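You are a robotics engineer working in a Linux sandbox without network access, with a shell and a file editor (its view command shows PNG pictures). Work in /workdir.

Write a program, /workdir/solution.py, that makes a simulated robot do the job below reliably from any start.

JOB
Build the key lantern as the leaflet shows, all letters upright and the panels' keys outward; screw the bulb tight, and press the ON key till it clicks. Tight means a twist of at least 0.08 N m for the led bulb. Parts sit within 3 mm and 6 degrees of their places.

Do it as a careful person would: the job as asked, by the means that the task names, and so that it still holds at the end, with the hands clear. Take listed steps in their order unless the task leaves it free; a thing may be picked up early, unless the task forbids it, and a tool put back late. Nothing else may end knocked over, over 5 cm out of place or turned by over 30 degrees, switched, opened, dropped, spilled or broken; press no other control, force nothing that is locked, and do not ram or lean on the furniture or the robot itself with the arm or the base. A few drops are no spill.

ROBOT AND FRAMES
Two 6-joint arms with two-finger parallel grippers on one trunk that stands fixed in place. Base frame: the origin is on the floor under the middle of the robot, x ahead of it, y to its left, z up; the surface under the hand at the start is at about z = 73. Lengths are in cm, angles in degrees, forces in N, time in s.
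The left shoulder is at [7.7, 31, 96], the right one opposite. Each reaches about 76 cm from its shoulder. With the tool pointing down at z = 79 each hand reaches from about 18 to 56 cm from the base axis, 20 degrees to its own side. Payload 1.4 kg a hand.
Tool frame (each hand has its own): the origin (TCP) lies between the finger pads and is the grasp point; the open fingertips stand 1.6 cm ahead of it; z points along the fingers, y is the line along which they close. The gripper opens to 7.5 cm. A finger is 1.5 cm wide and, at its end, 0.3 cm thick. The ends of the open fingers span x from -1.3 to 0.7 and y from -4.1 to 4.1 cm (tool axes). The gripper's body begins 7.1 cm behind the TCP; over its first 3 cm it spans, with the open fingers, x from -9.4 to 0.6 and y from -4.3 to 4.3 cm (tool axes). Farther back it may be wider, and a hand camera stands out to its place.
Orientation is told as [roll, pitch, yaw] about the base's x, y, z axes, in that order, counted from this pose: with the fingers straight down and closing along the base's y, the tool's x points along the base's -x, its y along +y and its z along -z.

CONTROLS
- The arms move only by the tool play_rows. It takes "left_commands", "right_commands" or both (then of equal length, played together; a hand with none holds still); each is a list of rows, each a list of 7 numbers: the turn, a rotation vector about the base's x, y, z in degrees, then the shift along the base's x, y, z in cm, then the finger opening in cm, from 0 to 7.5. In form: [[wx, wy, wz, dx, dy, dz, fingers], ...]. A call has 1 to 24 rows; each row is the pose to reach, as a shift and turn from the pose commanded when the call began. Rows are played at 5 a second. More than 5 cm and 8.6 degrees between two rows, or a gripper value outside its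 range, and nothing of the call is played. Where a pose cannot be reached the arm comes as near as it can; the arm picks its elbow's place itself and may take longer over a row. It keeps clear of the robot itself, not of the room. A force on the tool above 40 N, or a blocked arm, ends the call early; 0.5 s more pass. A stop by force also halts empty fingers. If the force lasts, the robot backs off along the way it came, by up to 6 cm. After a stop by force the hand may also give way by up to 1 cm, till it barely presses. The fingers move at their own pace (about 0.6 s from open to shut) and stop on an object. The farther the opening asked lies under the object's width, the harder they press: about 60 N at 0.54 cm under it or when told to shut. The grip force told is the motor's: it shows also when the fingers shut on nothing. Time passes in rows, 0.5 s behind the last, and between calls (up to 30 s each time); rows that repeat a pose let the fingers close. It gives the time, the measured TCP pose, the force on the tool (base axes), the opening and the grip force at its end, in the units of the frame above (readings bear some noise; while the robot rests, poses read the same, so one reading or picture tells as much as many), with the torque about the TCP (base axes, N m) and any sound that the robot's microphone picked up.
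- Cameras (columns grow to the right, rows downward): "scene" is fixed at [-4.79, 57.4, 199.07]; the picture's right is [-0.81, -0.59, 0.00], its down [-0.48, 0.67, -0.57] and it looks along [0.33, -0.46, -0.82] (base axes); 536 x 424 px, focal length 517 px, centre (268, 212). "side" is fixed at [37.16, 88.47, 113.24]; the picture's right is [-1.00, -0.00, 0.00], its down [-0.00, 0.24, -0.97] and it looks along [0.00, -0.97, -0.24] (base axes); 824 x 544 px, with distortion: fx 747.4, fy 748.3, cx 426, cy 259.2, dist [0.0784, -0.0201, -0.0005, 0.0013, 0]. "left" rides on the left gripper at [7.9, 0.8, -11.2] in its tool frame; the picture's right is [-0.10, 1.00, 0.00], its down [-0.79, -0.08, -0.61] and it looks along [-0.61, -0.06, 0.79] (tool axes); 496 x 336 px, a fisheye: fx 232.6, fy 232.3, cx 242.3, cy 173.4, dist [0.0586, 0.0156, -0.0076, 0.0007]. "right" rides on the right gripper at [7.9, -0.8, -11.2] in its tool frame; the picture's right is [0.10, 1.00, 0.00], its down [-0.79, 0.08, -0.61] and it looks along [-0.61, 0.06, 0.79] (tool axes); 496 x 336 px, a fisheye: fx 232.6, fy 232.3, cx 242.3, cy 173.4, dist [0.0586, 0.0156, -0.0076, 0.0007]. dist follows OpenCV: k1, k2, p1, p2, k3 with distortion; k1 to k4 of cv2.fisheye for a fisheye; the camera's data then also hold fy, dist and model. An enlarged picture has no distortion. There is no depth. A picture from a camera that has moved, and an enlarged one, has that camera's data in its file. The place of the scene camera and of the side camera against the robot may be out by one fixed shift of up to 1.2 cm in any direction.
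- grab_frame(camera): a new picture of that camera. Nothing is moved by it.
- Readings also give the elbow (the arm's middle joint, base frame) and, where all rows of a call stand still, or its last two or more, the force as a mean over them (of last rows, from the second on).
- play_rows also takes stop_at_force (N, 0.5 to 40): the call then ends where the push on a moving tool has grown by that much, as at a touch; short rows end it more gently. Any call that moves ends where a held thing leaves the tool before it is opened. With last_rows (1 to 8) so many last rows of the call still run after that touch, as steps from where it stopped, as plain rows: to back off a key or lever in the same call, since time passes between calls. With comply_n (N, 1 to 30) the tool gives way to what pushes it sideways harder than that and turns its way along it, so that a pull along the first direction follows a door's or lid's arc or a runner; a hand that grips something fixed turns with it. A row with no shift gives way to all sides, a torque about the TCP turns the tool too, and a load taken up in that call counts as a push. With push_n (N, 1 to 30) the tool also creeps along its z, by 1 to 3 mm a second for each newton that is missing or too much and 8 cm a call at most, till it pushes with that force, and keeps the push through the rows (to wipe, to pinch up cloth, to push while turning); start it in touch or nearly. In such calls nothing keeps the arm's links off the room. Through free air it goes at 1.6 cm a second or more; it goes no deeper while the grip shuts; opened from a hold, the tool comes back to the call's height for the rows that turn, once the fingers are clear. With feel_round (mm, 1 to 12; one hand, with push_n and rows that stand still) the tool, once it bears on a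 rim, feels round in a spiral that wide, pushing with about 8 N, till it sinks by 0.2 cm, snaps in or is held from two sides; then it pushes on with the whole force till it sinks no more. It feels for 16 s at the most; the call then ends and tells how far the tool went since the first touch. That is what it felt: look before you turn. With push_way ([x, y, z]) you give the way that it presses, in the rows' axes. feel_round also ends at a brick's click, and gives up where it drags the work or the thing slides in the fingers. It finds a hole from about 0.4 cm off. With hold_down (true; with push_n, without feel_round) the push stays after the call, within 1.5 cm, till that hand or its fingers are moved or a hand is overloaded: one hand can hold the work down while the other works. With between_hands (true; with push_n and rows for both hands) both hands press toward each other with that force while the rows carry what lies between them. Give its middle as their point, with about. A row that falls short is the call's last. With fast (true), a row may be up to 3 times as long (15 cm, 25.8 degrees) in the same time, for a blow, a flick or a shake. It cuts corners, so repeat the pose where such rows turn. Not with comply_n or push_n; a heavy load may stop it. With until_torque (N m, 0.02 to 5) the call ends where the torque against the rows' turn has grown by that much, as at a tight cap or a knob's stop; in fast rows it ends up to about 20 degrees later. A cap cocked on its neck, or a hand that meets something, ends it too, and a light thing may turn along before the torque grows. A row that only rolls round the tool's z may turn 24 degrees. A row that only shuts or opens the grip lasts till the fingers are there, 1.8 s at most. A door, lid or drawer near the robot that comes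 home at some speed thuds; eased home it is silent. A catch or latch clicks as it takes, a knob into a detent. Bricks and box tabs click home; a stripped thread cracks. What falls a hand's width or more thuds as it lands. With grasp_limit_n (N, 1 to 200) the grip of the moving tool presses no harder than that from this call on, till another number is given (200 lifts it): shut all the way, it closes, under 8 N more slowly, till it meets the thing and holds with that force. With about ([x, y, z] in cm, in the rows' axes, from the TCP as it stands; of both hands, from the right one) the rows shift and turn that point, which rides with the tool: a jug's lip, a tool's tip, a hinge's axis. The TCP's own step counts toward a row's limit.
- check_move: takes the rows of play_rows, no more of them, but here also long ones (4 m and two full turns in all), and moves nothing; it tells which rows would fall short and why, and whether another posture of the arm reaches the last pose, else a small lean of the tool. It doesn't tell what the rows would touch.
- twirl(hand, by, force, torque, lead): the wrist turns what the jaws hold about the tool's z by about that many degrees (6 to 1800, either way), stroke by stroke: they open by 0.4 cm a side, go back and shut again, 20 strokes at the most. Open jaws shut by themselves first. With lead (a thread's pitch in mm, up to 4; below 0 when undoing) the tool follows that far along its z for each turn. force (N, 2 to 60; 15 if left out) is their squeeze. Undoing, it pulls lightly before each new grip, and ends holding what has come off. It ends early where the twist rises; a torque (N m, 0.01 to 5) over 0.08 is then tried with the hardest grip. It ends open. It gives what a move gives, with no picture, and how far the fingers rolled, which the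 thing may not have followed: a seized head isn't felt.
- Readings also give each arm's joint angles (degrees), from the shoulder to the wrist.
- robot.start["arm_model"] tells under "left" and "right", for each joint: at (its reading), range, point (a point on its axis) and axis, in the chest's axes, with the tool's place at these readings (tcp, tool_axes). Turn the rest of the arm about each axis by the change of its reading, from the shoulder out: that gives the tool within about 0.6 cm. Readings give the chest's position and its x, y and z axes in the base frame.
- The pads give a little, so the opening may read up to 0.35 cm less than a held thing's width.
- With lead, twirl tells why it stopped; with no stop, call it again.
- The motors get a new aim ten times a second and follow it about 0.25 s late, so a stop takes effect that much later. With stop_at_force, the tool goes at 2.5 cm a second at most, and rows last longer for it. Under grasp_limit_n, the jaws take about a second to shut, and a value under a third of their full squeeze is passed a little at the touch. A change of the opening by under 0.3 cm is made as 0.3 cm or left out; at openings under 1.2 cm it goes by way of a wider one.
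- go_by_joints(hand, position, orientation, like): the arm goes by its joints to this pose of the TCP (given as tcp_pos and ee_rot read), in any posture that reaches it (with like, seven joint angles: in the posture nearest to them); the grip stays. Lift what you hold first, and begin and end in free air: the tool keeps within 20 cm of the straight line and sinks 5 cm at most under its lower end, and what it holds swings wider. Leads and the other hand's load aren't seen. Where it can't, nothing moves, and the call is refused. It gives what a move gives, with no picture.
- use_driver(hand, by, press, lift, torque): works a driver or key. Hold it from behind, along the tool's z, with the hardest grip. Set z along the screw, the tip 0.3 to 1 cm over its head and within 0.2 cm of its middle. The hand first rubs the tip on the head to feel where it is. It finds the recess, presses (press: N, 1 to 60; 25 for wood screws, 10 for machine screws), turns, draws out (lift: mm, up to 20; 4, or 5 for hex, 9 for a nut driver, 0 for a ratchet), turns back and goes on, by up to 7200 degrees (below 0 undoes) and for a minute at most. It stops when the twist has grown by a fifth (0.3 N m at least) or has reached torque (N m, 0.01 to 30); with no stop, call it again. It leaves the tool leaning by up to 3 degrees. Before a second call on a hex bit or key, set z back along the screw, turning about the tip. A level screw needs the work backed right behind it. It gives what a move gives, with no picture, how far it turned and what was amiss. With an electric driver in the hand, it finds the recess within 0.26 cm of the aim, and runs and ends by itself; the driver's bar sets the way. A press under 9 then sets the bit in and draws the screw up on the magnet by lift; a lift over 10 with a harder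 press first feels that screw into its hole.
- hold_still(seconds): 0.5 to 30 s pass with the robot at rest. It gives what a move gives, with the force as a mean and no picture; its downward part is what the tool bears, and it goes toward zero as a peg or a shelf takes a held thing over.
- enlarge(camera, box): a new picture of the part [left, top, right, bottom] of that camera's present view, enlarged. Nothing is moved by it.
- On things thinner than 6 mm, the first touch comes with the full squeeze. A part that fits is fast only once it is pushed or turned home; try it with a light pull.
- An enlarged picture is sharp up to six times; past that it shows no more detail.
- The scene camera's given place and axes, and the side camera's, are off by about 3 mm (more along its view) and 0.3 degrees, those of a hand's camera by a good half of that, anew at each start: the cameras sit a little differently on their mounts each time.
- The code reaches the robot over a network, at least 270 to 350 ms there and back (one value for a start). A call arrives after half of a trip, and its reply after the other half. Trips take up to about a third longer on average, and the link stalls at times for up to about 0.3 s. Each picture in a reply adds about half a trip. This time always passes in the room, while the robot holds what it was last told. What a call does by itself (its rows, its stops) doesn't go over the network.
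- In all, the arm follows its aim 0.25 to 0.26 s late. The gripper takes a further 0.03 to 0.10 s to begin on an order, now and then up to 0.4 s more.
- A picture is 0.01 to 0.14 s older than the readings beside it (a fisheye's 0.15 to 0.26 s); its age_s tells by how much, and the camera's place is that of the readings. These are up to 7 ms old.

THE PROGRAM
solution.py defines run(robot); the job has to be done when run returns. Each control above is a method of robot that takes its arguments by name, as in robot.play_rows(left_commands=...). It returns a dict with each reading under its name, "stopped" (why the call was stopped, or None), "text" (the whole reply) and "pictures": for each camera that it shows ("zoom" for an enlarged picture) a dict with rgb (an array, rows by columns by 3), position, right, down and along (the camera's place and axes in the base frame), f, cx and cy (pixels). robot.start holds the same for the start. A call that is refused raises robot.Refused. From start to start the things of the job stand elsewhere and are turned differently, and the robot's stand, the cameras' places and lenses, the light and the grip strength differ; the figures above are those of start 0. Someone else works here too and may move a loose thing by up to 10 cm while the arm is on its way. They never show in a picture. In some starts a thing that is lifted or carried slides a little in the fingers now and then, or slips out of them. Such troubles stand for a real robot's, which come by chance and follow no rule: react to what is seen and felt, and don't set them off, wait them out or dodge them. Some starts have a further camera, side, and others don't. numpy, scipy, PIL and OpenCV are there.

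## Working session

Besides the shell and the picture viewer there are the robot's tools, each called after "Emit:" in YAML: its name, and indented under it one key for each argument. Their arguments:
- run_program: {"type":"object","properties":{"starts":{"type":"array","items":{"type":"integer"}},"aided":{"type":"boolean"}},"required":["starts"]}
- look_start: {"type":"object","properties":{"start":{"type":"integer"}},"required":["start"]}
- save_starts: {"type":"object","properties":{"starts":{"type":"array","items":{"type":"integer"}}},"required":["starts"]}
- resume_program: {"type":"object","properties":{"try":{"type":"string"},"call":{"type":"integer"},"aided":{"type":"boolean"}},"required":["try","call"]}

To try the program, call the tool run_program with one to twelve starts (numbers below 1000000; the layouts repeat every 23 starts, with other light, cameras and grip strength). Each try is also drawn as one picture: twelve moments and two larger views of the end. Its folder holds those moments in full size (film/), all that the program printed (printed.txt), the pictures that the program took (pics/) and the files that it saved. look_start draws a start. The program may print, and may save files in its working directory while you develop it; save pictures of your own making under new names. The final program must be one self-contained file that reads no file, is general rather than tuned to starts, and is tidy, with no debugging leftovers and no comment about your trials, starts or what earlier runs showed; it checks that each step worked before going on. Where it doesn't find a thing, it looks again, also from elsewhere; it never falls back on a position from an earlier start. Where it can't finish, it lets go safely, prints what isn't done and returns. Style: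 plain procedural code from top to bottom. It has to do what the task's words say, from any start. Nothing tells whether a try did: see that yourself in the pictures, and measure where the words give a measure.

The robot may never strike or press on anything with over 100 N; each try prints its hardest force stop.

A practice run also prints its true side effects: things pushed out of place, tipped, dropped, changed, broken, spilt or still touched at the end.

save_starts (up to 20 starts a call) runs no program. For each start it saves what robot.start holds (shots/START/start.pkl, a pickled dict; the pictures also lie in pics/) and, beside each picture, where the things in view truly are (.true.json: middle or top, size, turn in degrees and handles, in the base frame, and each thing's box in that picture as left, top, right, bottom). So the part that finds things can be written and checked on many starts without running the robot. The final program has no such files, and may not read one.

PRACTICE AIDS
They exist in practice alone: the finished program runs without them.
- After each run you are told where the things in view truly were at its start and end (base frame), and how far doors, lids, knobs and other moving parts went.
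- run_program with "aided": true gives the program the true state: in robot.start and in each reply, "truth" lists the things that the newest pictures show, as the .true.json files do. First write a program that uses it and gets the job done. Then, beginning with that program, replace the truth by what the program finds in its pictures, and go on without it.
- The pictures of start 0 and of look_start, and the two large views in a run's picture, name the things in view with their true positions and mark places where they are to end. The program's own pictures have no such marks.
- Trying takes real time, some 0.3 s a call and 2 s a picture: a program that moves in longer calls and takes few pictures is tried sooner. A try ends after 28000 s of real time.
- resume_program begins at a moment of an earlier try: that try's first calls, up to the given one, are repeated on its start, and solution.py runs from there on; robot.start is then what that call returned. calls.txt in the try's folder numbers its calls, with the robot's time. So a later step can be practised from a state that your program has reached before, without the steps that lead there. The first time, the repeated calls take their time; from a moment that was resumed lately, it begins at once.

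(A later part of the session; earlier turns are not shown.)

```bash
cd /workdir; cat src/70_finding* 
```

```text
# ---------------------------------------------------------------- finding things

# Mean and spread of log(red / green), log(blue / green) and log(green), each less that of the table.
COLOURS = {"table": ((0, 0, -0.05), (0.045, 0.04, 0.22)), "walnut": ((0.16, 0.03, -0.62), (0.075, 0.055, 0.25)),
           "white": ((-0.11, 0.2, 0.08), (0.06, 0.06, 0.2)), "green": ((-0.16, 0.14, -0.5), (0.07, 0.045, 0.25)),
           "yellow": ((0.03, -0.44, -0.1), (0.07, 0.12, 0.2)), "beech": ((0.13, -0.18, -0.3), (0.055, 0.07, 0.3)),
           "brass": ((0.24, -0.7, -0.6), (0.12, 0.28, 0.35)), "red": ((0.8, 0.11, -1.0), (0.22, 0.1, 0.45)),
           "gray": ((-0.11, 0.27, -1.2), (0.08, 0.06, 0.5))}
BRIGHT_TABLE = np.array([5.44, 5.3, 5.06])
AREA = np.array([(20, -68), (70, 58)])
STATIONS = np.array([(23, -30, 4), (22, 10, 4), (43, 12, 12), (46, -32, 14)])  # reach, bearing and pitch of the tool
HEADINGS = turn(z=np.arange(0, 360, 30))

# The turns after which a thing looks nearly the same.
LIKENESSES = {"plinth": shift(y=-1.6) @ QUARTERS @ shift(y=1.6), "keycap": QUARTERS, "post": QUARTERS, "panel": QUARTERS[::2]}


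def ground(points, skip=None):
    """The height of the table, board or plinth under some points."""
    heights = np.full(points.shape[:-1], TABLE)
    for name in SUPPORTS:
        if known(name) and name != skip:
            top = SHAPES[name]["bounds"][0]
            inside = (np.abs(carry(inverse(where(name)), points) - top[:3])[..., :2] < top[3:5]).all(-1)
            heights[inside] = where(name)[2, 3]
    return heights


def sampled(view, image, points):
    """An image's values where points of the base frame show; its border stands for all that is out of view."""
    at = project(view, carry(inverse(where(CAMERAS[view["hand"]])), points))
    x, y = np.moveaxis(np.clip(at, 0, np.array(image.shape[1::-1]) - 1).astype(int), -1, 0)
    return image[y, x]


def tones_of(logs):
    return np.stack([logs[..., 0] - logs[..., 1], logs[..., 2] - logs[..., 1], logs[..., 1]], -1)


def colour_odds(view):
    """For each colour, how likely each pixel is to have it. The table, even overexposed, is the reference."""
    logs, brightest = np.log(np.pad(view["rgb"][1:-1, 1:-1], ((1, 1), (1, 1), (0, 0))).astype(np.float32) + 8), np.log(260)
    table = sampled(view, logs, np.c_[random.uniform((32, -65), (68, 55), (4000, 2)), np.full(4000, TABLE)])
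    table = table[(table[:, 1] > 4.4) & (table[:, 2] < table[:, 1] - 0.08)]
    table = np.median(table[table[:, 1] >= np.median(table[:, 1]) - 0.2], 0) if len(table) else BRIGHT_TABLE
    table = np.where(table < brightest, table, np.maximum(table, table[2] + (0.38, 0.24, 0)))
    world.arms[view["hand"]].table, odds, tones = table, {}, tones_of(logs)
    for colour, ((red, blue, green), spread) in COLOURS.items():
        mean = tones_of(np.minimum(table + green + (red, 0, blue), brightest))
        odds[colour] = np.exp(-0.5 * (((tones - mean) / spread) ** 2).sum(-1))
    total = sum(odds.values()) + 0.01
    return {colour: (item / total).astype(np.float32) for colour, item in odds.items()}


def colour_maps(view):
    """The colours' odds, less what belongs to known things."""
    if "colours" not in view:
        view["colours"] = colour_odds(view)
    maps = {colour: item.copy() for colour, item in view["colours"].items()}
    for name in things():
        for index, bounds in enumerate(SHAPES[name]["bounds"]):
            points = carry(in_camera(view, name), skin([bounds + (0, 0, 0, 0.15, 0.15, 0.15, 0)]))
            if (points[:, 2] > 1).any():
                outline = cv2.convexHull(project(view, points[points[:, 2] > 1]).astype(np.int32))
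                for colour in [SHAPES[name]["spots"][0][0]] if name in SUPPORTS and index == 0 else maps:
                    cv2.fillConvexPoly(maps[colour], outline, 0)
    return maps


def guesses(view, name):
    """The two places where a thing's colours fit a wide picture best, each as likely resting poses."""
    maps, patches, rests = colour_maps(view), SHAPES[name]["spots"], np.array(RESTS[name][0])
    colour, _, points = patches[0]
    middle, size = points.mean(0), norm(points - points.mean(0), axis=1).max()

    def poses_of(trials):
        poses = turn(z=trials[:, 2]) @ rests[trials[:, 3].astype(int)]
        poses[:, :2, 3] += trials[:, :2] - carry(poses, [middle])[:, 0, :2]
        poses[:, 2, 3] += TABLE if name in STANDING else ground(trials[:, :3])
        return poses

    def scores_of(trials):
        poses = poses_of(trials)
        return sum(weight * sampled(view, maps[key], carry(poses, probes)).mean(1) for key, weight, probes in patches)

    def refined(best, freedom):
        for step in (1.0, 0.5, 0.25):
            near = best + random.normal(size=(100, 4)) * step * (0.5 + size / 12, 0.5 + size / 12, freedom, 0)
            near = np.r_[[best], near]
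            best = near[scores_of(near).argmax()]
        return best

    facing = name in STANDING and name != "plinth"
    low, high = ((64, -35), (90, 25)) if name == "leaflet" else AREA
    trials = np.c_[random.uniform(low, high, (40000, 2)), random.uniform(-1, 1, 40000) * (45 if facing else 180) - 90,
                   random.integers(len(rests), size=40000)]
    trials = trials[norm(trials[:, :2] - where(CAMERAS[view["hand"]])[:2, 3], axis=1) < 33 + size]
    probes = points[random.integers(len(points), size=(len(trials), 2))]
    trials = trials[sampled(view, maps[colour], carry(poses_of(trials), probes)).min(1) > 0.4][:4000]
    places = []
    while len(trials) and len(places) < 2:
        starts = trials[np.argsort(-scores_of(trials))[:4]]
        best = max((refined(start, 5 + 50 / size) for start in starts), key=lambda trial: scores_of(trial[None])[0])
        if scores_of(best[None])[0] < 0.5:
            break
        others = [(*best[:2], best[2] + yaw, rest) for rest in range(len(rests)) for yaw in range(0, 360, 30)]
        others = np.array([best] + [refined(np.array(other), 0) for other in others if size < 6])
        scores = scores_of(others)
        order = np.argsort(0.06 * others[:, 3] - scores)
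        places.append(poses_of(others[order[scores[order] > 0.7 * scores.max()]]))
        trials = trials[norm(trials[:, :2] - best[:2], axis=1) > size + 2]
    return places


def recognise(view, name, poses, angle, length, parent=None):
    """Tries poses for a thing on a picture and keeps the best. Returns its quality, evidence and lead in evidence."""
    saved, results = snapshot(), []
    for pose in poses:
        restore(saved)
        assume(name, parent, inverse(where(parent)) @ pose, angle, length, where(parent) if parent in HANDS else None)
        results.append((*match(view, [name] + children(name)), snapshot()))
    results.sort(key=lambda result: -result[1])
    quality, evidence, best = results[0]
    restore(best)
    return quality, evidence, evidence - max([0] + [result[1] for result in results[1:]])


def hues_at(view, points):
    return tones_of(np.log(sampled(view, view["rgb"], points) + 8.0) - world.arms[view["hand"]].table)[:, :2]


def whitish(view, name):
    """Whether most of a thing shows a hue that is nearer to white than to that of the table."""
    hues = hues_at(view, carry(where(name), SHAPES[name]["spots"][0][2]))
    white, table = (norm((hues - COLOURS[key][0][:2]) / COLOURS[key][1][:2], axis=1) for key in ("white", "table"))
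    return np.mean(white < table) >= 0.5


def pale_globe(view):
    """Whether the bulb shows pale all over where it is believed to be. The socket's brass collar has the same outline."""
    centre = where("bulb")[:3, 3]
    axes = np.linalg.svd([where(CAMERAS[view["hand"]])[:3, 3] - centre])[2]
    points = centre + np.concatenate([circle(radius, 0, count=12) for radius in (0.5, 1, 1.4)]) @ axes[[1, 2, 0]]
    red, blue = hues_at(view, points[in_sight(view["hand"], points, skip=["bulb", "plinth"])]).T
    return np.sum((red > 0.1) | (blue < -0.2)) < 6


def read_letters(view):
    """Turns the keycap's believed pose by quarters, where its letters fit clearly better so."""
    saved, pose = snapshot(), where("keycap")
    lead = recognise(view, "keycap", pose @ QUARTERS, 2, 0.1, world.parents["keycap"])[2]
    report("letters", "keycap", view, [lead, norm(turn_of(inverse(pose) @ where("keycap")))])
    if lead < 1.2 or norm(turn_of(inverse(pose) @ where("keycap"))) < 45:
        restore(saved)


def identify(view, name, poses):
    """Fits the best of some rough poses, and then the best of its likenesses. Returns the quality, or 0 for no fit."""
    saved, tilt = snapshot(), RESTS[name][1]
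    angle, length = ((tilt, tilt, 5), (2, 2, 0.05)) if name in STANDING else ((tilt, tilt, 11), (0.7, 0.7, 0.5))
    recognise(view, name, poses, angle, length)
    poses = where(name) @ LIKENESSES.get(kind(name), [np.eye(4)])
    restore(saved)
    quality, evidence, _ = recognise(view, name, poses, np.minimum(angle, 5), length)
    report("identify", name, view, [quality, evidence, float(whitish(view, name))])
    needed = min(1.5 * size_of(name), 25) + 9 * len(children(name)) * (name != "plinth")
    if quality < 0.58 or evidence < needed or name in ("bulb", "tube") and not whitish(view, name):
        restore(saved)
        return 0.0
    return quality


def lay_down(name):
    """Tells the filter that a loose thing's lowest points lie on what is under them."""
    points = carry(where(name), np.unique(np.reshape(SHAPES[name]["lines"], (-1, 3)), axis=0))
    points = np.r_[points, np.reshape([where(name)[:3, 3] - (0, 0, radius) for radius in SHAPES[name]["balls"]], (-1, 3))]
    heights = ground(points)
    spaces = points[:, 2] - heights
    low = np.flatnonzero((spaces < spaces.min() + 0.15) & (np.ptp(ground(points[:, None] + square(0.6, 0)), axis=1) == 0))
    under = [board for board in SUPPORTS if np.allclose(heights[low], where(board)[2, 3])] or [None]
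    if -2 < spaces.min() < 0.7 and len(low):
        moves = sensitivity(name) - sensitivity(under[0])
        rows = moves[5] + np.outer(points[low, 1], moves[0]) - np.outer(points[low, 0], moves[1])
        observe(rows, -spaces[low], np.full(len(low), 0.025 * np.sqrt(len(low))))


def search(wide, name):
    """Looks for a thing in a wide picture, and checks each likely place on an enlarged one."""
    for poses in guesses(wide, name):
        assume(name, None, poses[0], 1, 1)
        view = wide if name == "leaflet" else photograph(wide["hand"], middle_of(name), size_of(name) + 2)
        forget(name)
        if identify(view, name, poses[0] @ LIKENESSES[name] if name == "plinth" else poses):
            return True
    return False


def park(hand):
    goal = station(hand, 24, 50, 12, 100)
    if np.abs(joints_now(hand) - goal).max() > 8:
        travel(hand, goal)


def fill_racks():
    """The posts and panels stand in the racks of boards that are yet to be found."""
    for board in SUPPORTS[1:]:
        assume(board, None, shift(), 0, 0)
    for name, x, yaw in zip(POSTS, (-8.4, -2.8, 2.8, 8.4), (180, 90, 180, 270)):
        assume(name, "post board", shift(x, 8.73, 2.05) @ turn(z=yaw), 0.7, 0.1)
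    for name, y in zip(PANELS, PANEL_ROWS):
        assume(name, "panel board", shift(-5, y) @ turn(x=2), 1.0, 0.12)
    for board in SUPPORTS[1:]:
        forget(board)


def review(view, skip=None):
    """Fits every standing or lying thing that a picture shows, and returns the names of those that fit."""
    return [name for name in things() if world.parents[name] is None and name not in ("leaflet", skip)
            and confirm(view, [name] + [child for child in children(name) if child != skip], 0.55)]


def find(names, first="right"):
    """Looks over the table with both hands, from other places each round, until the things are found."""
    for attempt in range(4):
        for hand in sorted(HANDS, key=lambda hand: hand != first):
            for far, bearing, pitch in STATIONS + random.normal(size=STATIONS.shape) * (2, 12, 0) * (attempt > 1):
                if all(map(known, names)):
                    break
                park(OTHER[hand])
                travel(hand, station(hand, far, bearing, pitch), 7.5 * (attempt % 3 < 2))
                view = photograph(hand)
                review(view)
                report("wide", hand, view)
                for name in names:
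                    if not known(name) and (name in STANDING or all(map(known, SUPPORTS))):
                        search(view, name)
    missing = [name for name in names if not known(name)]
    if missing:
        raise Trouble("cannot find the " + ", ".join(missing))


def nearer_hand(point):
    return HANDS[int(point[1] < 0)]


def resting(name):
    """The pose believed of a thing, and every way that it could rest there."""
    poses = products(HEADINGS, np.array(RESTS[name][0]))
    poses[:, :3, 3] += middle_of(name) - carry(poses, carry(inverse(where(name)), [middle_of(name)]))[:, 0]
    return np.r_[[where(name)], poses]


def close_view(name, towards=(0, 0, 1)):
    """Takes a camera to a thing and returns an enlarged picture of it."""
    middle = middle_of(name)
    hand = min(HANDS, key=lambda hand: (hand != nearer_hand(middle)) + 2 * (bool(load_of(hand)) and abs(middle[1]) < 20))
    park(OTHER[hand])
    points = carry(where(name), skin(SHAPES[name]["bounds"]))
    go_and_view(hand, middle, 19 + size_of(name), towards, points + unit(points - middle) * 0.5 + (0, 0, 0.5), [name] + children(name))
    return photograph(hand, middle, size_of(name) + 2.5)


def examine(name):
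    """Makes sure on a close picture how a thing lies, and seeks it anew if it is gone."""
    for attempt in range(8):
        if not known(name):
            find([name])
        middle, parent = middle_of(name), world.parents[name]
        view = close_view(name, carry(turn(z=110 * attempt), [(-0.35, -0.25, 1)])[0])
        review(view, name)
        if parent:
            if refit(view, name, 1.0, 0.15) > 0.55:
                return
        else:
            quality = identify(view, name, resting(name) if size_of(name) < 5.5 else [where(name)])
            if quality > 0.72 - 0.03 * attempt:
                if name not in STANDING:
                    lay_down(name)
                return
            if quality:
                continue
        if attempt % 2:
            forget(name)
            if not search(photograph(view["hand"]), name):
                find([name], nearer_hand(middle))
    raise Trouble(f"cannot make out how the {name} lies")


def stripe(view, name, quarter):
    """How surely one face of a post shows the dark stripe of a groove, or below zero that it shows none."""
    face = where(name) @ quarter
    points = carry(face, [(0.9, y, z) for y in (-0.58, 0, 0.58) for z in np.linspace(3, 10.8, 12)])
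    left, middle, right = np.log(sampled(view, view["rgb"], points)[:, 1] + 8.0).reshape(3, -1)
    seen = in_sight(view["hand"], points, skip=[name]).reshape(3, -1).all(0)
    facing = unit(where(CAMERAS[view["hand"]])[:3, 3] - points.mean(0)) @ face[:3, 0]
    return (facing > 0.25) * np.clip((np.minimum(left, right) - middle) / 0.2 - 0.5, -1, 1)[seen].sum()


def rack_view(board, side):
    """A close picture of a board's rack from its front and one side, with all in it fitted."""
    for _ in range(3):
        view = close_view(board, where(board)[:3, :3] @ (side, -0.6, 1))
        if confirm(view, [board] + children(board), 0.55):
            return view
        examine(board)
    raise Trouble(f"cannot make out the rack on the {board}")


def read_posts():
    """Looks which way the posts' grooves face."""
    stripes = np.zeros((4, 4))
    for side in (-0.5, 0.5):
        view = rack_view("post board", side)
        stripes += [[stripe(view, name, quarter) for quarter in QUARTERS] for name in POSTS]
    for name, scores in zip(POSTS, stripes + np.roll(stripes, -1, 1)):
        assume(name, "post board", world.poses[name] @ QUARTERS[np.argmax(scores + (6, 0, 0, 0))], 0.7, 0.1)
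    report("posts", None, view, stripes.round().astype(int).tolist())


def read_panels():
    """Looks which way the panels' keys face, and which two panels are red."""
    hand, redness = rack_view("panel board", 0)["hand"], {}
    for name in PANELS:
        view, saved, pose = photograph(hand, middle_of(name) + (0, 0, 2), 6), snapshot(), where(name)
        lead = recognise(view, name, pose @ LIKENESSES["panel"], 0.7, 0.1, "panel board")[2]
        if lead < 8:
            restore(saved)
        keys = carry(where(name), [(x, -0.8, z) for x in (-2.9, -1, 1, 2.9) for z in (5.5, 7.5, 8.1)])
        redness[name] = np.average(hues_at(view, keys)[:, 0], weights=0.01 + in_sight(hand, keys, skip=[name]))
        report("rack", name, view, [lead, redness[name], norm(turn_of(inverse(pose) @ where(name)))])
    world.notes["red"] = sorted(PANELS, key=redness.get)[2:]
```

```bash
cd /workdir; cat src/80_planning* 
```

```text
# ---------------------------------------------------------------- choosing grips and places

def pinches(name, width, points, spins, tilts, depths, gaps, force, leans=(np.eye(4),), beside=()):
    """Tool poses on a thing. Its points lie at a depth along the fingers, which tilt about their closing line.

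    A hand may also come leaning against such a pose, and the thing then turns into line as it is taken.
    """
    poses = products(points, turn(z=spins), turn(y=-np.asarray(tilts)), DOWN, shift(z=-np.asarray(depths)))
    costs = np.resize(8 * (np.asarray(depths) - depths[0]), len(poses))
    balls, own = hand_balls(width + 0.3), scene_of([(shift(), item) for item in (*SHAPES[name]["bounds"], *beside)])
    free = clearance(carry(poses, balls[:, :3]), balls[:, 3], own) > (-1 if name == "bulb" else 0.1)
    return SimpleNamespace(width=width, force=force, poses=poses[free], costs=costs[free], gaps=gaps, leans=np.array(leans))


FLIPS = turn(x=[0, 180])
GRIPS = {
    "plinth": pinches("plinth", 2.6, shift(z=1.55), range(0, 360, 20), (0, 10, 20), (1.1,), (0.9,), 200),
    "keycap": pinches("keycap", 1.75, shift(z=0.7) @ np.r_[QUARTERS, turn(x=(90, -90))], (0,), range(-176, 180, 8), (1.1, 1.35),
                      (0.7, 0.4), 30, products(turn(x=(0, -10, 10, -20, 20)), turn(z=(0, -12, 12, -24, 24)))),
    "bulb": pinches("bulb", 3.5, products(turn(z=range(0, 360, 15)), turn(x=(0, -20, 20, -40, 40))), (0,), range(-90, 110, 12),
                    (0.4, 0.9), (0.9, 0.5), 25),
    "tube": pinches("tube", 5.0, products(FLIPS, shift(z=(2.6, 1))), range(0, 360, 15), range(-30, 130, 10), (0,), (1.1, 0.6), 25,
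                    turn(z=(0, -12, 12, -22, 22))),
    "post": pinches("post 1", 1.8, shift(z=(9.7, 8.9)), range(0, 360, 90), range(-30, 95, 6), (0.3, 1.0), (0.8,), 50,
                    turn(x=(0, -4, 4, -8, 8))),
    "panel": pinches("panel 1", 0.41, shift((-2, -1, 0, 1, 2), 0, 9.9), (0, 180), range(-10, 66, 5), (0.6,), (0.8,), 50,
                     turn(x=(0, -3, 3, -6, 6, -9, 9)), [(x, 0, 6, 0.9, 0.9, 6.2, 0) for x in (-5, 5)]),
    "frame": pinches("frame", 2.7, products(QUARTERS, shift((-1.5, 0, 1.5), 4.95, 0.7)), (0, 180), range(-14, 50, 7), (1.15, 1.4),
                     (0.8, 0.5), 200),
    "roof": pinches("roof", 1.8, shift(z=2.05), range(0, 360, 15), range(-16, 50, 8), (0.8, 1.1), (0.8,), 50)}
GRIPS["panel"].costs += (3 * np.abs(carry(GRIPS["panel"].poses, [(0, 0, 0.6)])[:, 0, 0])
                         + 0.015 * (tilt_of(GRIPS["panel"].poses @ DOWN) - 30) ** 2)
PRESSES = products(shift(z=0.7), QUARTERS, turn(y=range(-20, 21, 5)), DOWN, shift(z=-1.1))  # upright grips on the keycap

# How high the hand waits over a thing, and lifts it; and from how high the thing is lowered into its place.
RISES = {"plinth": (2.5, 2.5), "keycap": (2.5, 2.5), "bulb": (4, 3), "tube": (5, 8), "post": (4, 3.2),
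         "panel": (3.8, 13.2), "frame": (2.5, 2.5), "roof": (2.5, 2.5)}

# Where the parts sit on the plinth.
SEATS = {"keycap": shift(*SWITCH, 0.5)[None], "bulb": products(shift(z=5.8), turn(z=range(0, 360, 20))),
         "tube": products(shift(z=4), turn(z=range(0, 360, 20)), FLIPS), "post": products(QUARTERS, shift(-5, -5)),
         "panel": products(QUARTERS, shift(y=-5)), "frame": products(shift(z=11.2), QUARTERS),
         "roof": products(shift(z=12.4), QUARTERS)}

# How the things can be set down on their way.
STOPS = {name: RESTS[name][0][0][None] for name in ("frame", "roof")}
STOPS.update(keycap=np.r_[[shift()] * 6, RESTS["keycap"][0][1] @ QUARTERS], bulb=RESTS["bulb"][0][0] @ HEADINGS,
             tube=products(np.array(RESTS["tube"][0])[[0, 0, 3]], FLIPS, HEADINGS), post=RESTS["post 1"][0][0] @ QUARTERS,
             panel=shift()[None])


def efforts(hand, tools, rise, opening=None, scene=None):
    """How hard it is for an arm to have its tool at each pose and a rise above it."""
    costs = np.full(tools.shape[:-2], np.inf)
    likely = (tools[..., 2, 2] < -0.05) & (np.abs(tools[..., 2, 1]) < 0.56)
    tools = tools[likely]
    (low, margin), (high, other) = reach(hand, tools), reach(hand, shift(z=rise) @ tools)
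    margin = np.minimum(margin, other)
    found = np.where(margin > 2, 50 * np.exp(-np.abs(margin) / 7) + 0.15 * tilt_of(tools @ DOWN), np.inf)
    for joints in (low, high) if scene else ():
        possible = np.isfinite(found)
        if possible.any():
            centres, radii = arm_balls(hand, joints[possible], opening)
            room = clearance(centres, radii * 1.12, scene, 1.5)
            found[possible] += np.where(room > 0.05, 25 * np.exp(-np.abs(room) / 0.4), np.inf)
    costs[likely] = found + 20 * np.abs(tools[:, 2, 1])
    return costs


def takings(name, hand, scene):
    """For each grip, the least cost of taking a thing where it is, and the tool's pose on it and opening for that."""
    grips, rise = GRIPS[kind(name)], RISES[kind(name)][0]
    ways = [(lean, gap) for lean in grips.leans for gap in grips.gaps if gap == grips.gaps[0] or np.trace(lean) > 3.95]
    costs = np.array([efforts(hand, where(name) @ grips.poses @ lean, rise, grips.width + 2 * gap, scene)
                      + 6 * norm(turn_of(lean)) ** 0.6 + 30 * (grips.gaps[0] - gap) for lean, gap in ways])
    leans, gaps = (np.array(column)[costs.argmin(0)] for column in zip(*ways))
    return costs.min(0) + grips.costs, grips.poses @ leans, grips.width + 2 * gaps


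def settings(name, hand, poses, held, rise, scene=None):
    """The costs of letting go of a thing at each pose, held by each grip."""
    grips = GRIPS[kind(name)]
    return efforts(hand, poses[:, None] @ held, rise, grips.width + 2 * grips.gaps[-1], scene)


def regrips(name, hand, goals, scene):
    """The costs of changing a panel's grip and then setting it at each goal, by the side of the hand and the new grip."""
    grips = GRIPS["panel"]
    costs = 12 + grips.costs + settings(name, hand, goals, grips.poses, RISES["panel"][1], scene)
    return np.array([np.where(side * grips.poses[:, 1, 1] > 0, costs, np.inf) for side in (-1, 1)])


def finishings(name, hand, goals, held, scene=None):
    """The costs of bringing a thing into each goal, held by each grip."""
    costs = settings(name, hand, goals, held, RISES[kind(name)][1], scene)
    if name in PANELS:
        costs = np.minimum(costs, regrips(name, hand, goals, scene).min(-1)[1 * (held[:, 1, 1] > 0)].T)
    return costs


def on_table(points, inset):
    """Whether points lie among the places where things have stood, so that the table is sure to be there."""
    corners = [carry(where(name), skin(SHAPES[name]["bounds"][:1])) for name in SUPPORTS]
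    corners += [[middle_of(name) for name in things()], world.notes.get("table", np.zeros((0, 3)))]
    outline = ConvexHull(np.concatenate(corners)[:, :2])
    world.notes["table"] = np.concatenate(corners)[outline.vertices]
    return (points[..., :2] @ outline.equations[:, :2].T + outline.equations[:, 2] < -inset).all(-1)


def free_places(name, poses, gap):
    """Sets resting poses down on what is under them, and tells which are level there and clear of all else."""
    points = carry(poses, skin(SHAPES[name]["bounds"]))
    heights = ground(points + unit(points - points.mean(1, keepdims=True)) * 0.8, name)
    points[..., 2] += heights.max(1, keepdims=True)
    others = scene_of([(where(other), bounds) for other in things() if other != name for bounds in SHAPES[other]["bounds"][other in SUPPORTS[1:]:]])
    free = (clearance(points, 0.0, others) > gap) & (np.ptp(heights, axis=1) == 0) & on_table(points.mean(1), min(size_of(name), 5))
    return shift(z=heights.max(1)) @ poses, free


def stopovers(name, hand=None, held=None, wanted=300):
    """Poses in which a thing can be let go on its way, maybe by a hand with some grips, and those it then settles into."""
    rests, points, count = STOPS[kind(name)], skin(SHAPES[name]["bounds"]), 60000 if hand else 4000
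    x, y, yaw = random.uniform((26, -55, 0), (62, 45, 360), (count, 3)).T
    if hand:
        x, y = np.resize(stopovers(name, wanted=None)[1][:, :2, 3], (count, 2)).T + random.normal(size=(2, count))
    settled = shift(x, y) @ turn(z=yaw) @ rests[random.integers(len(rests), size=count)]
    axes = QUARTERS[random.integers(4, size=count)]
    angles = random.choice((0, 1), count) * {"keycap": 25, "tube": 18}.get(name, 0) * (np.abs(settled[:, 2, 2]) > 0.9)
    leans = axes @ turn(x=angles) @ inverse(axes)
    if hand:
        tools = shift(z=TABLE) @ settled @ leans @ held[random.integers(len(held), size=count)]
        grazing = (carry(tools, LINK_BALLS[3][:, :3])[..., 2] - LINK_BALLS[3][:, 3]).min(1) < TABLE
        some = np.argsort(efforts(hand, tools, 3) + random.uniform(0, 60, count) + 1000 * grazing)[:2000]
        settled, leans = settled[some], leans[some]
    settled, free = free_places(name, settled, 1.5)
    settled, poses = settled[free][:wanted], (settled @ leans)[free][:wanted]
    poses[:, 2, 3] += carry(settled, points)[..., 2].min(1) - carry(poses, points)[..., 2].min(1)
    return poses, settled


def detours(name, goals, scene, starts):
    """Stopovers for a thing, and for each start (a hand, grips and their costs) the costs of going to a goal by them."""
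    grips, (above, rise) = GRIPS[kind(name)], RISES[kind(name)]
    found = [stopovers(name, wanted=60)] + [stopovers(name, hand, held) for hand, held, _ in starts if len(held)]
    poses, settled = map(np.concatenate, zip(*found))
    entries = [settings(name, hand, poses, held, above, scene) + costs for hand, held, costs in starts]
    easiest = np.concatenate(entries, 1).min(1, initial=np.inf) + random.uniform(0, 50, len(poses))
    some = np.union1d(np.argsort(easiest)[:130], np.arange(len(poses))[:60])
    poses, settled, held = poses[some], settled[some], grips.poses[random.permutation(len(grips.poses))[:250]]
    take = np.array([settings(name, hand, settled, held, above, scene) for hand in HANDS])
    leave = np.array([settings(name, hand, poses, held, above, scene) for hand in HANDS])
    finish = np.array([settings(name, hand, goals, held, rise, scene).min(0) for hand in HANDS])
    single = 40 + (take + finish[:, None]).min((0, 2))
    double = 60 + (take + (leave + single[:, None]).min(1, initial=np.inf)[:, None]).min((0, 2))
    onward = np.min([single, double, 200 + np.sort(np.minimum(take, 100))[..., :25].mean((0, 2))], 0)
    return poses, settled, [entry[some] + onward[:, None] for entry in entries]


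def plan_pick(name, goals, direct=True):
    """The hand, its pose on a thing and its opening that bring the thing to a goal most easily, maybe by stopovers."""
    scene, held = obstacles(None, [name]), GRIPS[kind(name)].poses
    costs, tools, openings = map(np.array, zip(*[takings(name, hand, scene) for hand in HANDS]))
    totals = np.full(costs.shape, np.inf)
    for side, hand in enumerate(HANDS * direct):
        some = np.argsort(costs[side] + finishings(name, hand, goals, held).min(0))[:200]
        totals[side, some] = costs[side, some] + finishings(name, hand, goals, held[some], scene).min(0)
    if totals.min() > 70 and name not in ("plinth", *PANELS):
        able = [np.argsort(row + random.uniform(0, 40, len(row)))[:min(np.isfinite(row).sum(), 60)] for row in costs]
        starts = [(hand, held[able[side]], costs[side, able[side]]) for side, hand in enumerate(HANDS)]
        for side, table in enumerate(detours(name, goals, scene, starts)[2]):
            totals[side, able[side]] = np.minimum(totals[side, able[side]], table.min(0, initial=np.inf))
    if not np.isfinite(totals.min()):
        raise Trouble(f"no way to bring the {name} to its place")
    side, best = np.unravel_index(totals.argmin(), totals.shape)
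    report("plan", name, None, (HANDS[side], round(totals.min()), round(costs[side, best]), round(tilt_of(where(name) @ tools[side, best] @ DOWN))))
    return SimpleNamespace(hand=HANDS[side], tool=tools[side, best], held=held[best], opening=openings[side, best])


def least_pairing(costs, allowed):
    """The pairing of parts (rows) with seats (columns) that costs least, for each table of costs."""
    orders = np.array([order for order in itertools.permutations(range(4)) if allowed[range(4), order].all()])
    totals = np.minimum(costs, 300)[..., range(4), orders].sum(-1)
    return orders[totals.argmin(-1)], totals.min(-1)


def seats_allowed(names):
    """Any post fits any corner. Cream panels go on the switch's side and the back, and red ones on the sides."""
    return np.array([[names is POSTS or (name in world.notes["red"]) == bool(seat % 2) for seat in range(4)] for name in names])


def direct_costs(names, plinths, scene=None):
    """The cost of bringing each of some like parts to each seat in one move, by pose of the plinth."""
    seats, held = SEATS[kind(names[0])], GRIPS[kind(names[0])].poses
    seats, least = seats[::len(seats) // 5 + 1], np.inf
    for hand in HANDS:
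        starts = np.array([takings(name, hand, obstacles(None, [name]))[0] for name in names])
        able = random.permutation(np.flatnonzero(starts.min(0) < 70))[:400 if len(plinths) == 1 else 40 * len(names) + 20]
        ends = finishings(names[0], hand, products(plinths, seats), held[able], scene)
        ends = ends.reshape(len(plinths), 1, len(seats), -1)
        least = np.minimum(least, (starts[:, None, able] + ends).min(-1, initial=np.inf))
    return least


def building_costs(plinths, scene):
    """How hard the rest of the job is with the plinth at each pose."""
    total = least_pairing(direct_costs(POSTS, plinths), seats_allowed(POSTS))[1]
    total = total + least_pairing(direct_costs(PANELS, plinths, scene), seats_allowed(PANELS))[1]
    for name in ("keycap", "tube", "frame", "roof"):
        upright = GRIPS[name].poses[tilt_of(GRIPS[name].poses @ DOWN) < 42]
        upright = upright[random.permutation(len(upright))[:80]]
        ends = np.min([settings(name, hand, plinths @ SEATS[name][0], upright, RISES[name][1]).min(1) for hand in HANDS], 0)
        total = total + np.minimum(np.minimum(direct_costs([name], plinths).min((1, 2)), ends + 30), 300)
    turning = [np.sort(efforts(hand, plinths[:, None] @ SEATS["bulb"] @ DOWN, 3))[:, 4:9].mean(1) for hand in HANDS]
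    pressing = [efforts(hand, plinths[:, None] @ SEATS["keycap"] @ PRESSES, 2.5).min(1) for hand in HANDS]
    return total + np.minimum(np.min(turning, 0), 300) + np.minimum(np.min(pressing, 0), 300)


def building_site():
    """Where the plinth should stand for the arms to reach every seat."""
    now, scene = where("plinth"), obstacles(None, ["plinth"])
    loose = scene_of([(where(name), bounds) for name in things() if name not in STANDING for bounds in SHAPES[name]["bounds"]])
    starts = {hand: takings("plinth", hand, scene)[0] for hand in HANDS}
    best, spread = now, np.array([8, 9, 200])
    for count, racks in ((260, None), (50, obstacles(None, ["plinth", *LOOSE, *POSTS]))):
        x, y, yaw = random.normal(size=(20 * count, 3)).T * spread[:, None]
        poses = shift(best[0, 3] + x, best[1, 3] + y) @ turn(z=yaw_of(best) + yaw) @ RESTS["plinth"][0][0]
        poses, free = free_places("plinth", poses, 1.0)
        poses = np.r_[[now, best], poses[free & (poses[:, 2, 3] < now[2, 3] + 0.5)][:count]]
        moving = np.min([(starts[hand] + settings("plinth", hand, poses, GRIPS["plinth"].poses, 2.5)).min(1) for hand in HANDS], 0)
        crowding = 25 * np.exp(-clearance(carry(poses, skin(SHAPES["plinth"]["bounds"][:1])), 0.0, loose, 8.0) / 2)
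        costs = building_costs(poses, racks) + crowding + (moving + 15) * (norm(poses - now, axis=(1, 2)) > 0)
        best, spread = poses[costs.argmin()], np.array([1.5, 1.5, 8])
    report("site", None, None, [*best[:2, 3], yaw_of(best), costs.min(), costs[0]])
    return best
```

```bash
cd /workdir; cat src/90_skills* 
```

```text
# ---------------------------------------------------------------- taking and putting

# For each part: the height over its seat at which it first meets something, the height under which it is
# surely guided, and the force that pushes it home.
FITS = {"keycap": (0.5, 0.25, 2), "bulb": (0.5, 0.25, 2), "tube": (0.8, 0.4, 5), "post": (2.0, 1.55, 6),
        "panel": (12.35, 10.8, 3), "frame": (1.15, 0.6, 6), "roof": (0.7, 0.35, 3)}
THREAD, PITCH = 0.9, 0.3  # how far the bulb screws down, and how far in one turn


def glance(hand, name):
    """Measures a thing that stands still, and those round it, from where the hand is. Returns the quality."""
    view = photograph(hand, middle_of(name), size_of(name) + 3)
    review(view, name)
    quality = refit(view, name, 0.4, 0.05)
    if name == "keycap":
        read_letters(view)
    return quality


def gripping(hand, name):
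    width = GRIPS[kind(name)].width
    return max(width - 0.5, 0.2) < world.arms[hand].width < width + 0.3


def check_hold(hand, name):
    """Measures how a thing sits in the fingers, where it may slide. Tells whether it and the plinth were made out."""
    if not gripping(hand, name):
        raise Trouble(f"the {name} is not in the fingers")
    view = photograph(hand, (middle_of(name) + where(name)[:3, 3]) / 2, size_of(name) + 5)
    quality = refit(view, name, (0.2, 0.8, 0.3), (0.08, 0.01, 0.08), where(hand))
    return "plinth" in review(view) and quality > 0.45


def foot_of(name):
    """Points round the lowest part of a thing."""
    points = carry(where(name), skin(np.array(SHAPES[name]["bounds"]) + (0, 0, 0, 0.1, 0.1, 0.1, 0)))
    return points[points[:, 2] < points[:, 2].min() + 1.5]


def foot_doubt(name):
    """How unsure the place of a thing's foot over the plinth is, and the level direction in which it is surest."""
    moves = (adjoint(shift(*-foot_of(name).mean(0))) @ (sensitivity(name) - sensitivity("plinth")))[3:5]
    doubts, ways = np.linalg.eigh(moves @ world.covariance @ moves.T)
    return np.sqrt(doubts[1]), np.r_[ways[:, 0], 0]


def second_look(hand, name):
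    """Measures from the side, with the other hand's camera, how a thing that hangs over the plinth sits in the fingers."""
    other, found = OTHER[hand], True
    angle, length = (8, 0.1) if name == "bulb" else ((1, 5, 2), (0.4, 0.05, 0.4))
    loosen(name, angle, length, where(hand))
    check_hold(hand, name)
    for look in range(3):
        doubt, way = foot_doubt(name)
        report("doubt", name, None, [doubt, *way[:2]])
        if look and doubt < 0.1 or not found:
            break
        target = (middle_of(name) + foot_of(name).mean(0)) / 2
        try:
            go_and_view(other, target, 19 + size_of(name), np.outer((1, -1), way) + (0, 0, 0.7), foot_of(name))
        except Trouble:
            break
        view = photograph(other, target, 7 + size_of(name))
        found, before = "plinth" in review(view), snapshot()
        swings = where(hand) @ shift(z=0.5) @ turn(y=range(-45, 46, 15)) @ shift(z=-0.5) @ world.poses[name]
        quality, evidence = match(view, [name])
        near = snapshot() if quality > 0.5 else before
        restore(before)
        result = recognise(view, name, swings, angle, length, hand)
        report("swings", name, view, [quality, evidence, *result])
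        if result[0] < 0.55 or result[1] < 1.1 * evidence + 1.5:
            restore(near)
        report("second", name, view, [*(world.poses[name] @ inverse(before[0][name]))[:3, 3], *turn_of(world.poses[name] @ inverse(before[0][name]))])
    park(other)
    if not found:
        raise Trouble("the plinth is not as it was")


def tool_for(name, pose):
    """The tool's pose that has a held thing at a pose."""
    return pose @ inverse(world.poses[name])


def go_to(hand, tool, opening=None):
    joints, margin = reach(hand, tool)
    if margin < 0:
        raise Trouble(f"the {hand} arm cannot reach")
    park(OTHER[hand])
    travel(hand, joints, opening)


def close_on(name, plan, force):
    """Closes the fingers on a thing, which turns into line with them."""
    hand = plan.hand
    fingers(hand, 0, force)
    off = inverse(where(name) @ plan.held) @ where(hand)
    report("closed", name, None, [world.arms[hand].width, *off[:3, 3], *turn_of(off)])
    if not gripping(hand, name):
        fingers(hand, plan.opening)
        lift(hand, RISES[kind(name)][0])
        raise Trouble(f"the fingers missed the {name}")
    world.notes["origin"] = world.parents[name], world.poses[name]
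    held = plan.held @ shift(off[0, 3], 0, off[2, 3]) @ turn(y=turn_of(off)[1])
    assume(name, hand, inverse(held), (0.7, 2, 1.5), (0.15, 0.05, 0.15), where(hand))


def grip(name, plan, force):
    """Comes down over a thing as planned and grips it."""
    hand, above = plan.hand, RISES[kind(name)][0]
    go_to(hand, shift(z=above) @ where(name) @ plan.tool, plan.opening)
    for height in (0.6 * above, 0):
        before, shown = where(name), in_sight(hand, carry(where(name), skin(SHAPES[name]["bounds"])), skip=[name]).mean() > 0.4
        if glance(hand, name) < 0.5 and shown or name != "bulb" and norm(turn_of(inverse(before) @ where(name))[:2 + (name != "tube")]) > 8:
            raise Trouble(f"the {name} is not as it was")
        settle(hand, shift(z=height) @ where(name) @ plan.tool)
    close_on(name, plan, force)


def take(name, plan):
    """Grips a thing as planned and lifts it, out of its seat if it is in one."""
    above, rise = RISES[kind(name)]
    if world.parents[name] == "plinth":
        above = max(above, rise - misfit(name, SEATS[kind(name)][0])[2, 3])
    grip(name, plan, GRIPS[kind(name)].force)
    lift(plan.hand, above)
    check_hold(plan.hand, name)


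def let_go(hand, name, parent, pose, angle, length):
    """Opens the fingers and lifts the hand off a thing, which settles into about a pose on a parent."""
    grips = GRIPS[kind(name)]
    fingers(hand, grips.width + 2 * grips.gaps[-1])
    assume(name, parent, pose, angle, length)
    lift(hand, RISES[kind(name)][0])


def lower(hand, name, pose):
    """Brings a held thing down until it stands at a pose."""
    go_to(hand, tool_for(name, shift(z=RISES[kind(name)][0]) @ pose))
    check_hold(hand, name)
    settle(hand, tool_for(name, shift(z=0.7) @ pose))
    straight(hand, tool_for(name, shift(z=-0.15) @ pose), 0.3)


def put_down(hand, name, pose, settled, parent=None):
    """Sets a held thing down and looks how it has come to rest."""
    lower(hand, name, where(parent) @ pose)
    let_go(hand, name, parent, settled, (0.1, 0.1, 2) if name == "plinth" else 4, (0.3, 0.3, 0.05))
    examine(name)


def regrip(hand, name, held):
    """Stands a panel on the table, lets the loosened fingers turn to another grip while they steady it, and lifts it."""
    poses, turning = stopovers(name, hand, held[None])[0], between(inverse(world.poses[name]), held, np.linspace(0, 1, 4))
    costs = settings(name, hand, poses, turning, RISES["panel"][0], obstacles(None, [name])).sum(1)
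    if not np.isfinite(costs).any():
        raise Trouble(f"no place to change the grip on the {name}")
    pose = poses[costs.argmin()]
    report("regrip", name, None, [*pose[:3, 3], yaw_of(pose), costs.min(), *tilt_of(turning[[0, -1]] @ DOWN)])
    lower(hand, name, pose)
    fingers(hand, 1.3)
    assume(name, None, shift(*where(name)[:2, 3], pose[2, 3]) @ turn(z=yaw_of(where(name))), 1, 0.2)
    straight(hand, where(name) @ held)
    close_on(name, SimpleNamespace(hand=hand, held=held, opening=2), GRIPS["panel"].force)
    lift(hand, RISES["panel"][0])
    check_hold(hand, name)


def misfit(name, seat):
    """A thing's pose against a seat, in the plinth's axes about the seat."""
    centre = shift(*seat[:3, 3])
    return inverse(where("plinth") @ centre) @ where(name) @ inverse(seat) @ centre


def offsets(name, seat):
    """How far the lowest points of a thing lie from their places in a seat, in the plinth's axes."""
    points = skin(SHAPES[name]["bounds"])
    points = points[carry(seat, points)[:, 2] < carry(seat, points)[:, 2].min() + 0.1]
    return carry(inverse(where("plinth")) @ where(name), points) - carry(seat, points)


def seat_of(name, seats):
    """The seat that a thing sits in, if any."""
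    for seat in seats if known(name) and world.parents[name] == "plinth" else ():
        off, angles = offsets(name, seat), turn_of(misfit(name, seat))
        if name in ("bulb", "tube"):
            off, angles = misfit(name, seat)[None, :3, 3], tilt_of(misfit(name, seat))
            off[:, 2] -= np.clip(off[:, 2], -THREAD * (name == "bulb"), 0)
        if norm(off.mean(0)[:2]) < 0.45 and np.abs(off[:, 2]).max() < 0.33 and norm(angles) < 5 + 10 * (name == "bulb"):
            return seat
    return None


def note(tag, name, seat):
    m = offsets(name, seat)
    report(tag, name, None, [*m.mean(0)[:2], m[:, 2].max(), *turn_of(misfit(name, seat))])


def bear(hand, name, seat, heights, down, aside=(0, 0)):
    """Leads a held thing through heights over its seat, while it pushes down and aside. Returns the height it has."""
    poses = where("plinth") @ shift(z=heights) @ seat
    path, margin = reach(hand, tool_for(name, poses))
    if margin.min() < 0:
        raise Trouble(f"the {hand} arm cannot reach")
    forces = np.c_[np.broadcast_to(aside, (len(path), 2)), -np.broadcast_to(down, len(path))] @ where("plinth")[:3, :3].T
    pushes = [give(hand, path[-1], force, poses[-1][:3, 3]) for force in forces]
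    play(hand, aims_for(hand, path) + bearing(hand, path[-1]) + pushes)
    if not gripping(hand, name):
        raise Trouble(f"the {name} is not in the fingers")
    return offsets(name, seat)[:, 2].max()


def enter(hand, name, seat, stray):
    """Brings a held thing from above into the mouth of its seat, aiming a little astray. Tells whether it got in."""
    first, guided, _ = FITS[kind(name)]
    aim = shift(*random.normal(size=2) * stray) @ seat
    for height in (0.8, 0.5):
        if not check_hold(hand, name) and not stray:
            return False
        settle(hand, tool_for(name, where("plinth") @ shift(z=first + height) @ aim), 0.12)
    note("hover", name, seat)
    heights = np.r_[np.linspace(first + 0.35, guided - 0.2, 5 + int(4 * (first - guided))), np.full(3, guided - 0.2)]
    height = bear(hand, name, aim, heights, np.r_[np.zeros(len(heights) - 4), 0.3, 0.7, 1, 1])
    note("landed", name, seat)
    for tries in range(3):
        renew_slack(hand, np.full(6, 6))
        check_hold(hand, name)
        off = offsets(name, seat)
        note("seen", name, seat)
        if height < guided - 0.2 or off[:, 2].max() < guided:
            return norm(off[:, :2], axis=1).max() < 0.8
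        if tries == 2 or height > guided + 1.1 or name == "bulb":
            return False
        nudges = np.outer((0.4, 0.7, 1, 1.3, 1.6, 1.8, 1, 0, 0), -unit(off.mean(0)[:2]))
        height = bear(hand, name, seat, np.full(len(nudges), guided - 0.2), 1.0, nudges)
        note("nudged", name, seat)


def sink(hand, name, seat):
    """Pushes a held thing down its seat, rocking it where it sticks. Tells whether it got home."""
    force, height, sticking = FITS[kind(name)][2], offsets(name, seat)[:, 2].max(), 0
    while sticking < 3:
        goal, turns = max(height - 2.8, 0), np.linspace(0, 4 * np.pi, 17)
        if sticking:
            height = bear(hand, name, seat, np.full(17, goal), force, 1.2 * np.sin(turns / 4)[:, None] * np.c_[np.cos(turns), np.sin(turns)])
        else:
            heights = np.r_[np.linspace(height, goal, 2 + int(1.5 * height - 1.5 * goal)), np.full(4 * (goal == 0), goal)]
            height = bear(hand, name, seat, heights, np.where(heights > 0, 0.7, force))
        note("sunk", name, seat)
        if goal == 0 and height < 0.3:
            relax(hand)
            return height > -0.55
        sticking = sticking + 1 if height > goal + 1 or goal == 0 else 0
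    return False


def insert(hand, name, seat):
    """Lowers a held thing into a seat, pushes it home and lets go."""
    top = shift(z=RISES[kind(name)][1]) @ seat
    go_to(hand, tool_for(name, where("plinth") @ top))
    for attempt in range(6):
        if attempt % 2 or attempt == 0 and name in PANELS or name == "bulb":
            second_look(hand, name)
        try:
            if enter(hand, name, seat, 0.03 * attempt) and sink(hand, name, seat):
                return let_go(hand, name, "plinth", seat, 0.7, 0.08)
        finally:
            if name in children(hand) and gripping(hand, name):
                lift(hand, max(RISES[kind(name)][1] - offsets(name, seat)[:, 2].min(), 0))
    raise Trouble(f"the {name} does not go into its place")


def deliver(hand, name, seats, direct):
    """Takes a held thing into the easiest of some seats, or to a stopover on the way there."""
    held, goals, scene = inverse(world.poses[name])[None], where("plinth") @ seats, obstacles(None, [name])
    costs = finishings(name, hand, goals, held, scene)[:, 0] + (0 if direct else np.inf)
    report("onward", name, None, costs.min().round())
    for _ in range((costs.min() > 60 and name not in PANELS) * (1 + 3 * np.isinf(costs.min()))):
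        poses, settled, (totals,) = detours(name, goals, scene, [(hand, held, 0)])
        if totals.min(initial=np.inf) < costs.min():
            report("stopover", name, None, [*poses[totals.argmin(), :3, 3], totals.min()])
            return put_down(hand, name, poses[totals.argmin()], settled[totals.argmin()])
    if not np.isfinite(costs.min()):
        raise Trouble(f"the {hand} hand finds no place for the {name}")
    if name in PANELS:
        changes = regrips(name, hand, goals, scene)[int(held[0, 1, 1] > 0), costs.argmin()]
        if np.isclose(changes.min(), costs.min()):
            regrip(hand, name, GRIPS["panel"].poses[changes.argmin()])
    insert(hand, name, seats[costs.argmin()])


def move(name, seats, direct=True):
    """Moves a thing once: into a seat, or to a stopover on the way there. Returns the hand that did it."""
    if world.parents[name] not in HANDS:
        take(name, plan_pick(name, where("plinth") @ seats, direct))
    hand = world.parents[name]
    deliver(hand, name, seats, direct)
    return hand


def put_back(hand, name):
    """Sets a held thing down where it was taken."""
    parent, pose = world.notes["origin"]
    put_down(hand, name, pose, pose, parent)


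# ---------------------------------------------------------------- the snap and the screw

def press_key():
    """Grips the ON key from above where the arm is stiffest, and presses it harder and harder until it clicks."""
    tools, scene, options = where("keycap") @ PRESSES, obstacles(None, ["keycap"]), []
    for hand in HANDS:
        for held, joints, cost in zip(PRESSES, reach(hand, tools)[0], efforts(hand, tools, 2.5, 3.15, scene)):
            sag = give(hand, joints, np.array([0, 0, 1]), middle_of("keycap"))
            options.append(SimpleNamespace(cost=cost + 5 * sag ** 2 @ STIFFNESS, hand=hand, tool=held, held=held, opening=3.15))
    plan = min(options, key=lambda option: option.cost)
    report("press", None, None, (plan.hand, round(plan.cost), round(tilt_of(plan.tool @ DOWN))))
    grip("keycap", plan, 200)
    world.notes["heard"] = ""
    turns, seat = np.linspace(0, 4 * np.pi, 13), inverse(where("plinth")) @ where("keycap")
    for force in (12, 18, 23, 27, 0, 15, 22, 28):
        bear(plan.hand, "keycap", seat, np.zeros(13), np.r_[np.linspace(max(force - 6, 0), force, 4), np.full(9, force)],
             1.5 * np.sin(turns / 4)[:, None] * np.c_[np.cos(turns), np.sin(turns)])
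        clicked = "snap" in world.notes["heard"] or "click" in world.notes["heard"]
        report("pressed", None, None, (force, clicked, world.notes["reply"][plan.hand + "_force"], world.notes["reply"]["stopped"]))
        if clicked:
            break
    relax(plan.hand)
    let_go(plan.hand, "keycap", "plinth", seat @ shift(z=-0.05), 0.7, 0.1)
    glance(plan.hand, "keycap")
    note("pressed", "keycap", SEATS["keycap"][0])
    if not clicked:
        raise Trouble("the ON key has not clicked")


def turning_tools(height, angles):
    """Upright grips on the bulb, turned clockwise by some angles and down its thread."""
    return where("plinth") @ SEATS["bulb"][0] @ shift(z=height - PITCH * (angles - angles[0]) / 360) @ turn(z=-angles) @ DOWN @ shift(z=-0.3)


def longest_stroke():
    """The hand that can turn the bulb farthest in one go, and the angles of that stroke."""
    angles, scene, strokes = np.arange(0, 720, 8), obstacles(None, ["bulb"]), []
    for hand in HANDS:
        tools = np.concatenate([turning_tools(-THREAD, angles[[index]]) for index in range(len(angles))])
        easy = efforts(hand, tools, 4, 5.2, scene) < 25
        strokes += [(hand, angles[first:first + np.argmin(np.r_[easy[first:first + 24], False])]) for first in range(45)]
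    hand, angles = max(strokes, key=lambda stroke: len(stroke[1]))
    if len(angles) < 6:
        raise Trouble("no hand can turn the bulb")
    return hand, angles


def twist(hand, height, angles):
    """Turns the gripped bulb. Returns the torque at the end, or infinity where a torque stopped the turn."""
    path = reach(hand, turning_tools(height, angles))[0]
    aims = aims_for(hand, np.r_[path[1:], path[-1:], path[-1:]]) + give(hand, path[-1], np.array([0, 0, -2]), where(hand)[:3, 3])
    return np.inf if play(hand, aims, until_torque=0.25) else world.notes["reply"][f"{hand}_torque"][2]


def screw_bulb():
    """Screws the bulb down stroke by stroke, until it is low and resists a further turn."""
    hand, angles = longest_stroke()
    go_to(hand, turning_tools(3.5, angles)[0], 5.2)
    heights = []
    for _ in range(2500 // (angles[-1] - angles[0])):
        loosen("plinth", (0, 0, 1), (0.1, 0.1, 0))
        loosen("bulb", 0.2, (0.03, 0.03, 0.15))
        if glance(hand, "bulb") < 0.5 or seat_of("bulb", SEATS["bulb"]) is None:
            raise Trouble("the bulb is not in its socket")
        heights.append(misfit("bulb", SEATS["bulb"][0])[2, 3])
        if len(heights) * (angles[-1] - angles[0]) > 900 and heights[-1] > -0.15:
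            break
        settle(hand, turning_tools(heights[-1], angles)[0])
        fingers(hand, 0, 16)
        if not gripping(hand, "bulb"):
            break
        torque = twist(hand, heights[-1], angles[:-1])
        got = np.interp(yaw_of(turning_tools(0, angles)[0] @ inverse(where(hand))) % 360, (0, 300, 360), (0, 300, 0)) + angles[0]
        further = twist(hand, heights[-1] - PITCH * (got - angles[0]) / 360, got + np.array([0, 4, 8, 10])) if torque > 0.12 else 0
        report("stroke", "bulb", None, [heights[-1], got - angles[0], torque, further])
        fingers(hand, 5.2)
        back = angles[angles <= got][::-1]
        drive(hand, reach(hand, shift(z=0.3) @ np.concatenate([turning_tools(heights[-1], back[[index]]) for index in range(len(back))]))[0])
        if further > 0.17 and heights[-1] - PITCH * (got - angles[0]) / 360 < 0.3 - THREAD:
            lift(hand, 4)
            return
    fingers(hand, 5.2)
    lift(hand, 4)
    raise Trouble("the bulb is not tight")
```

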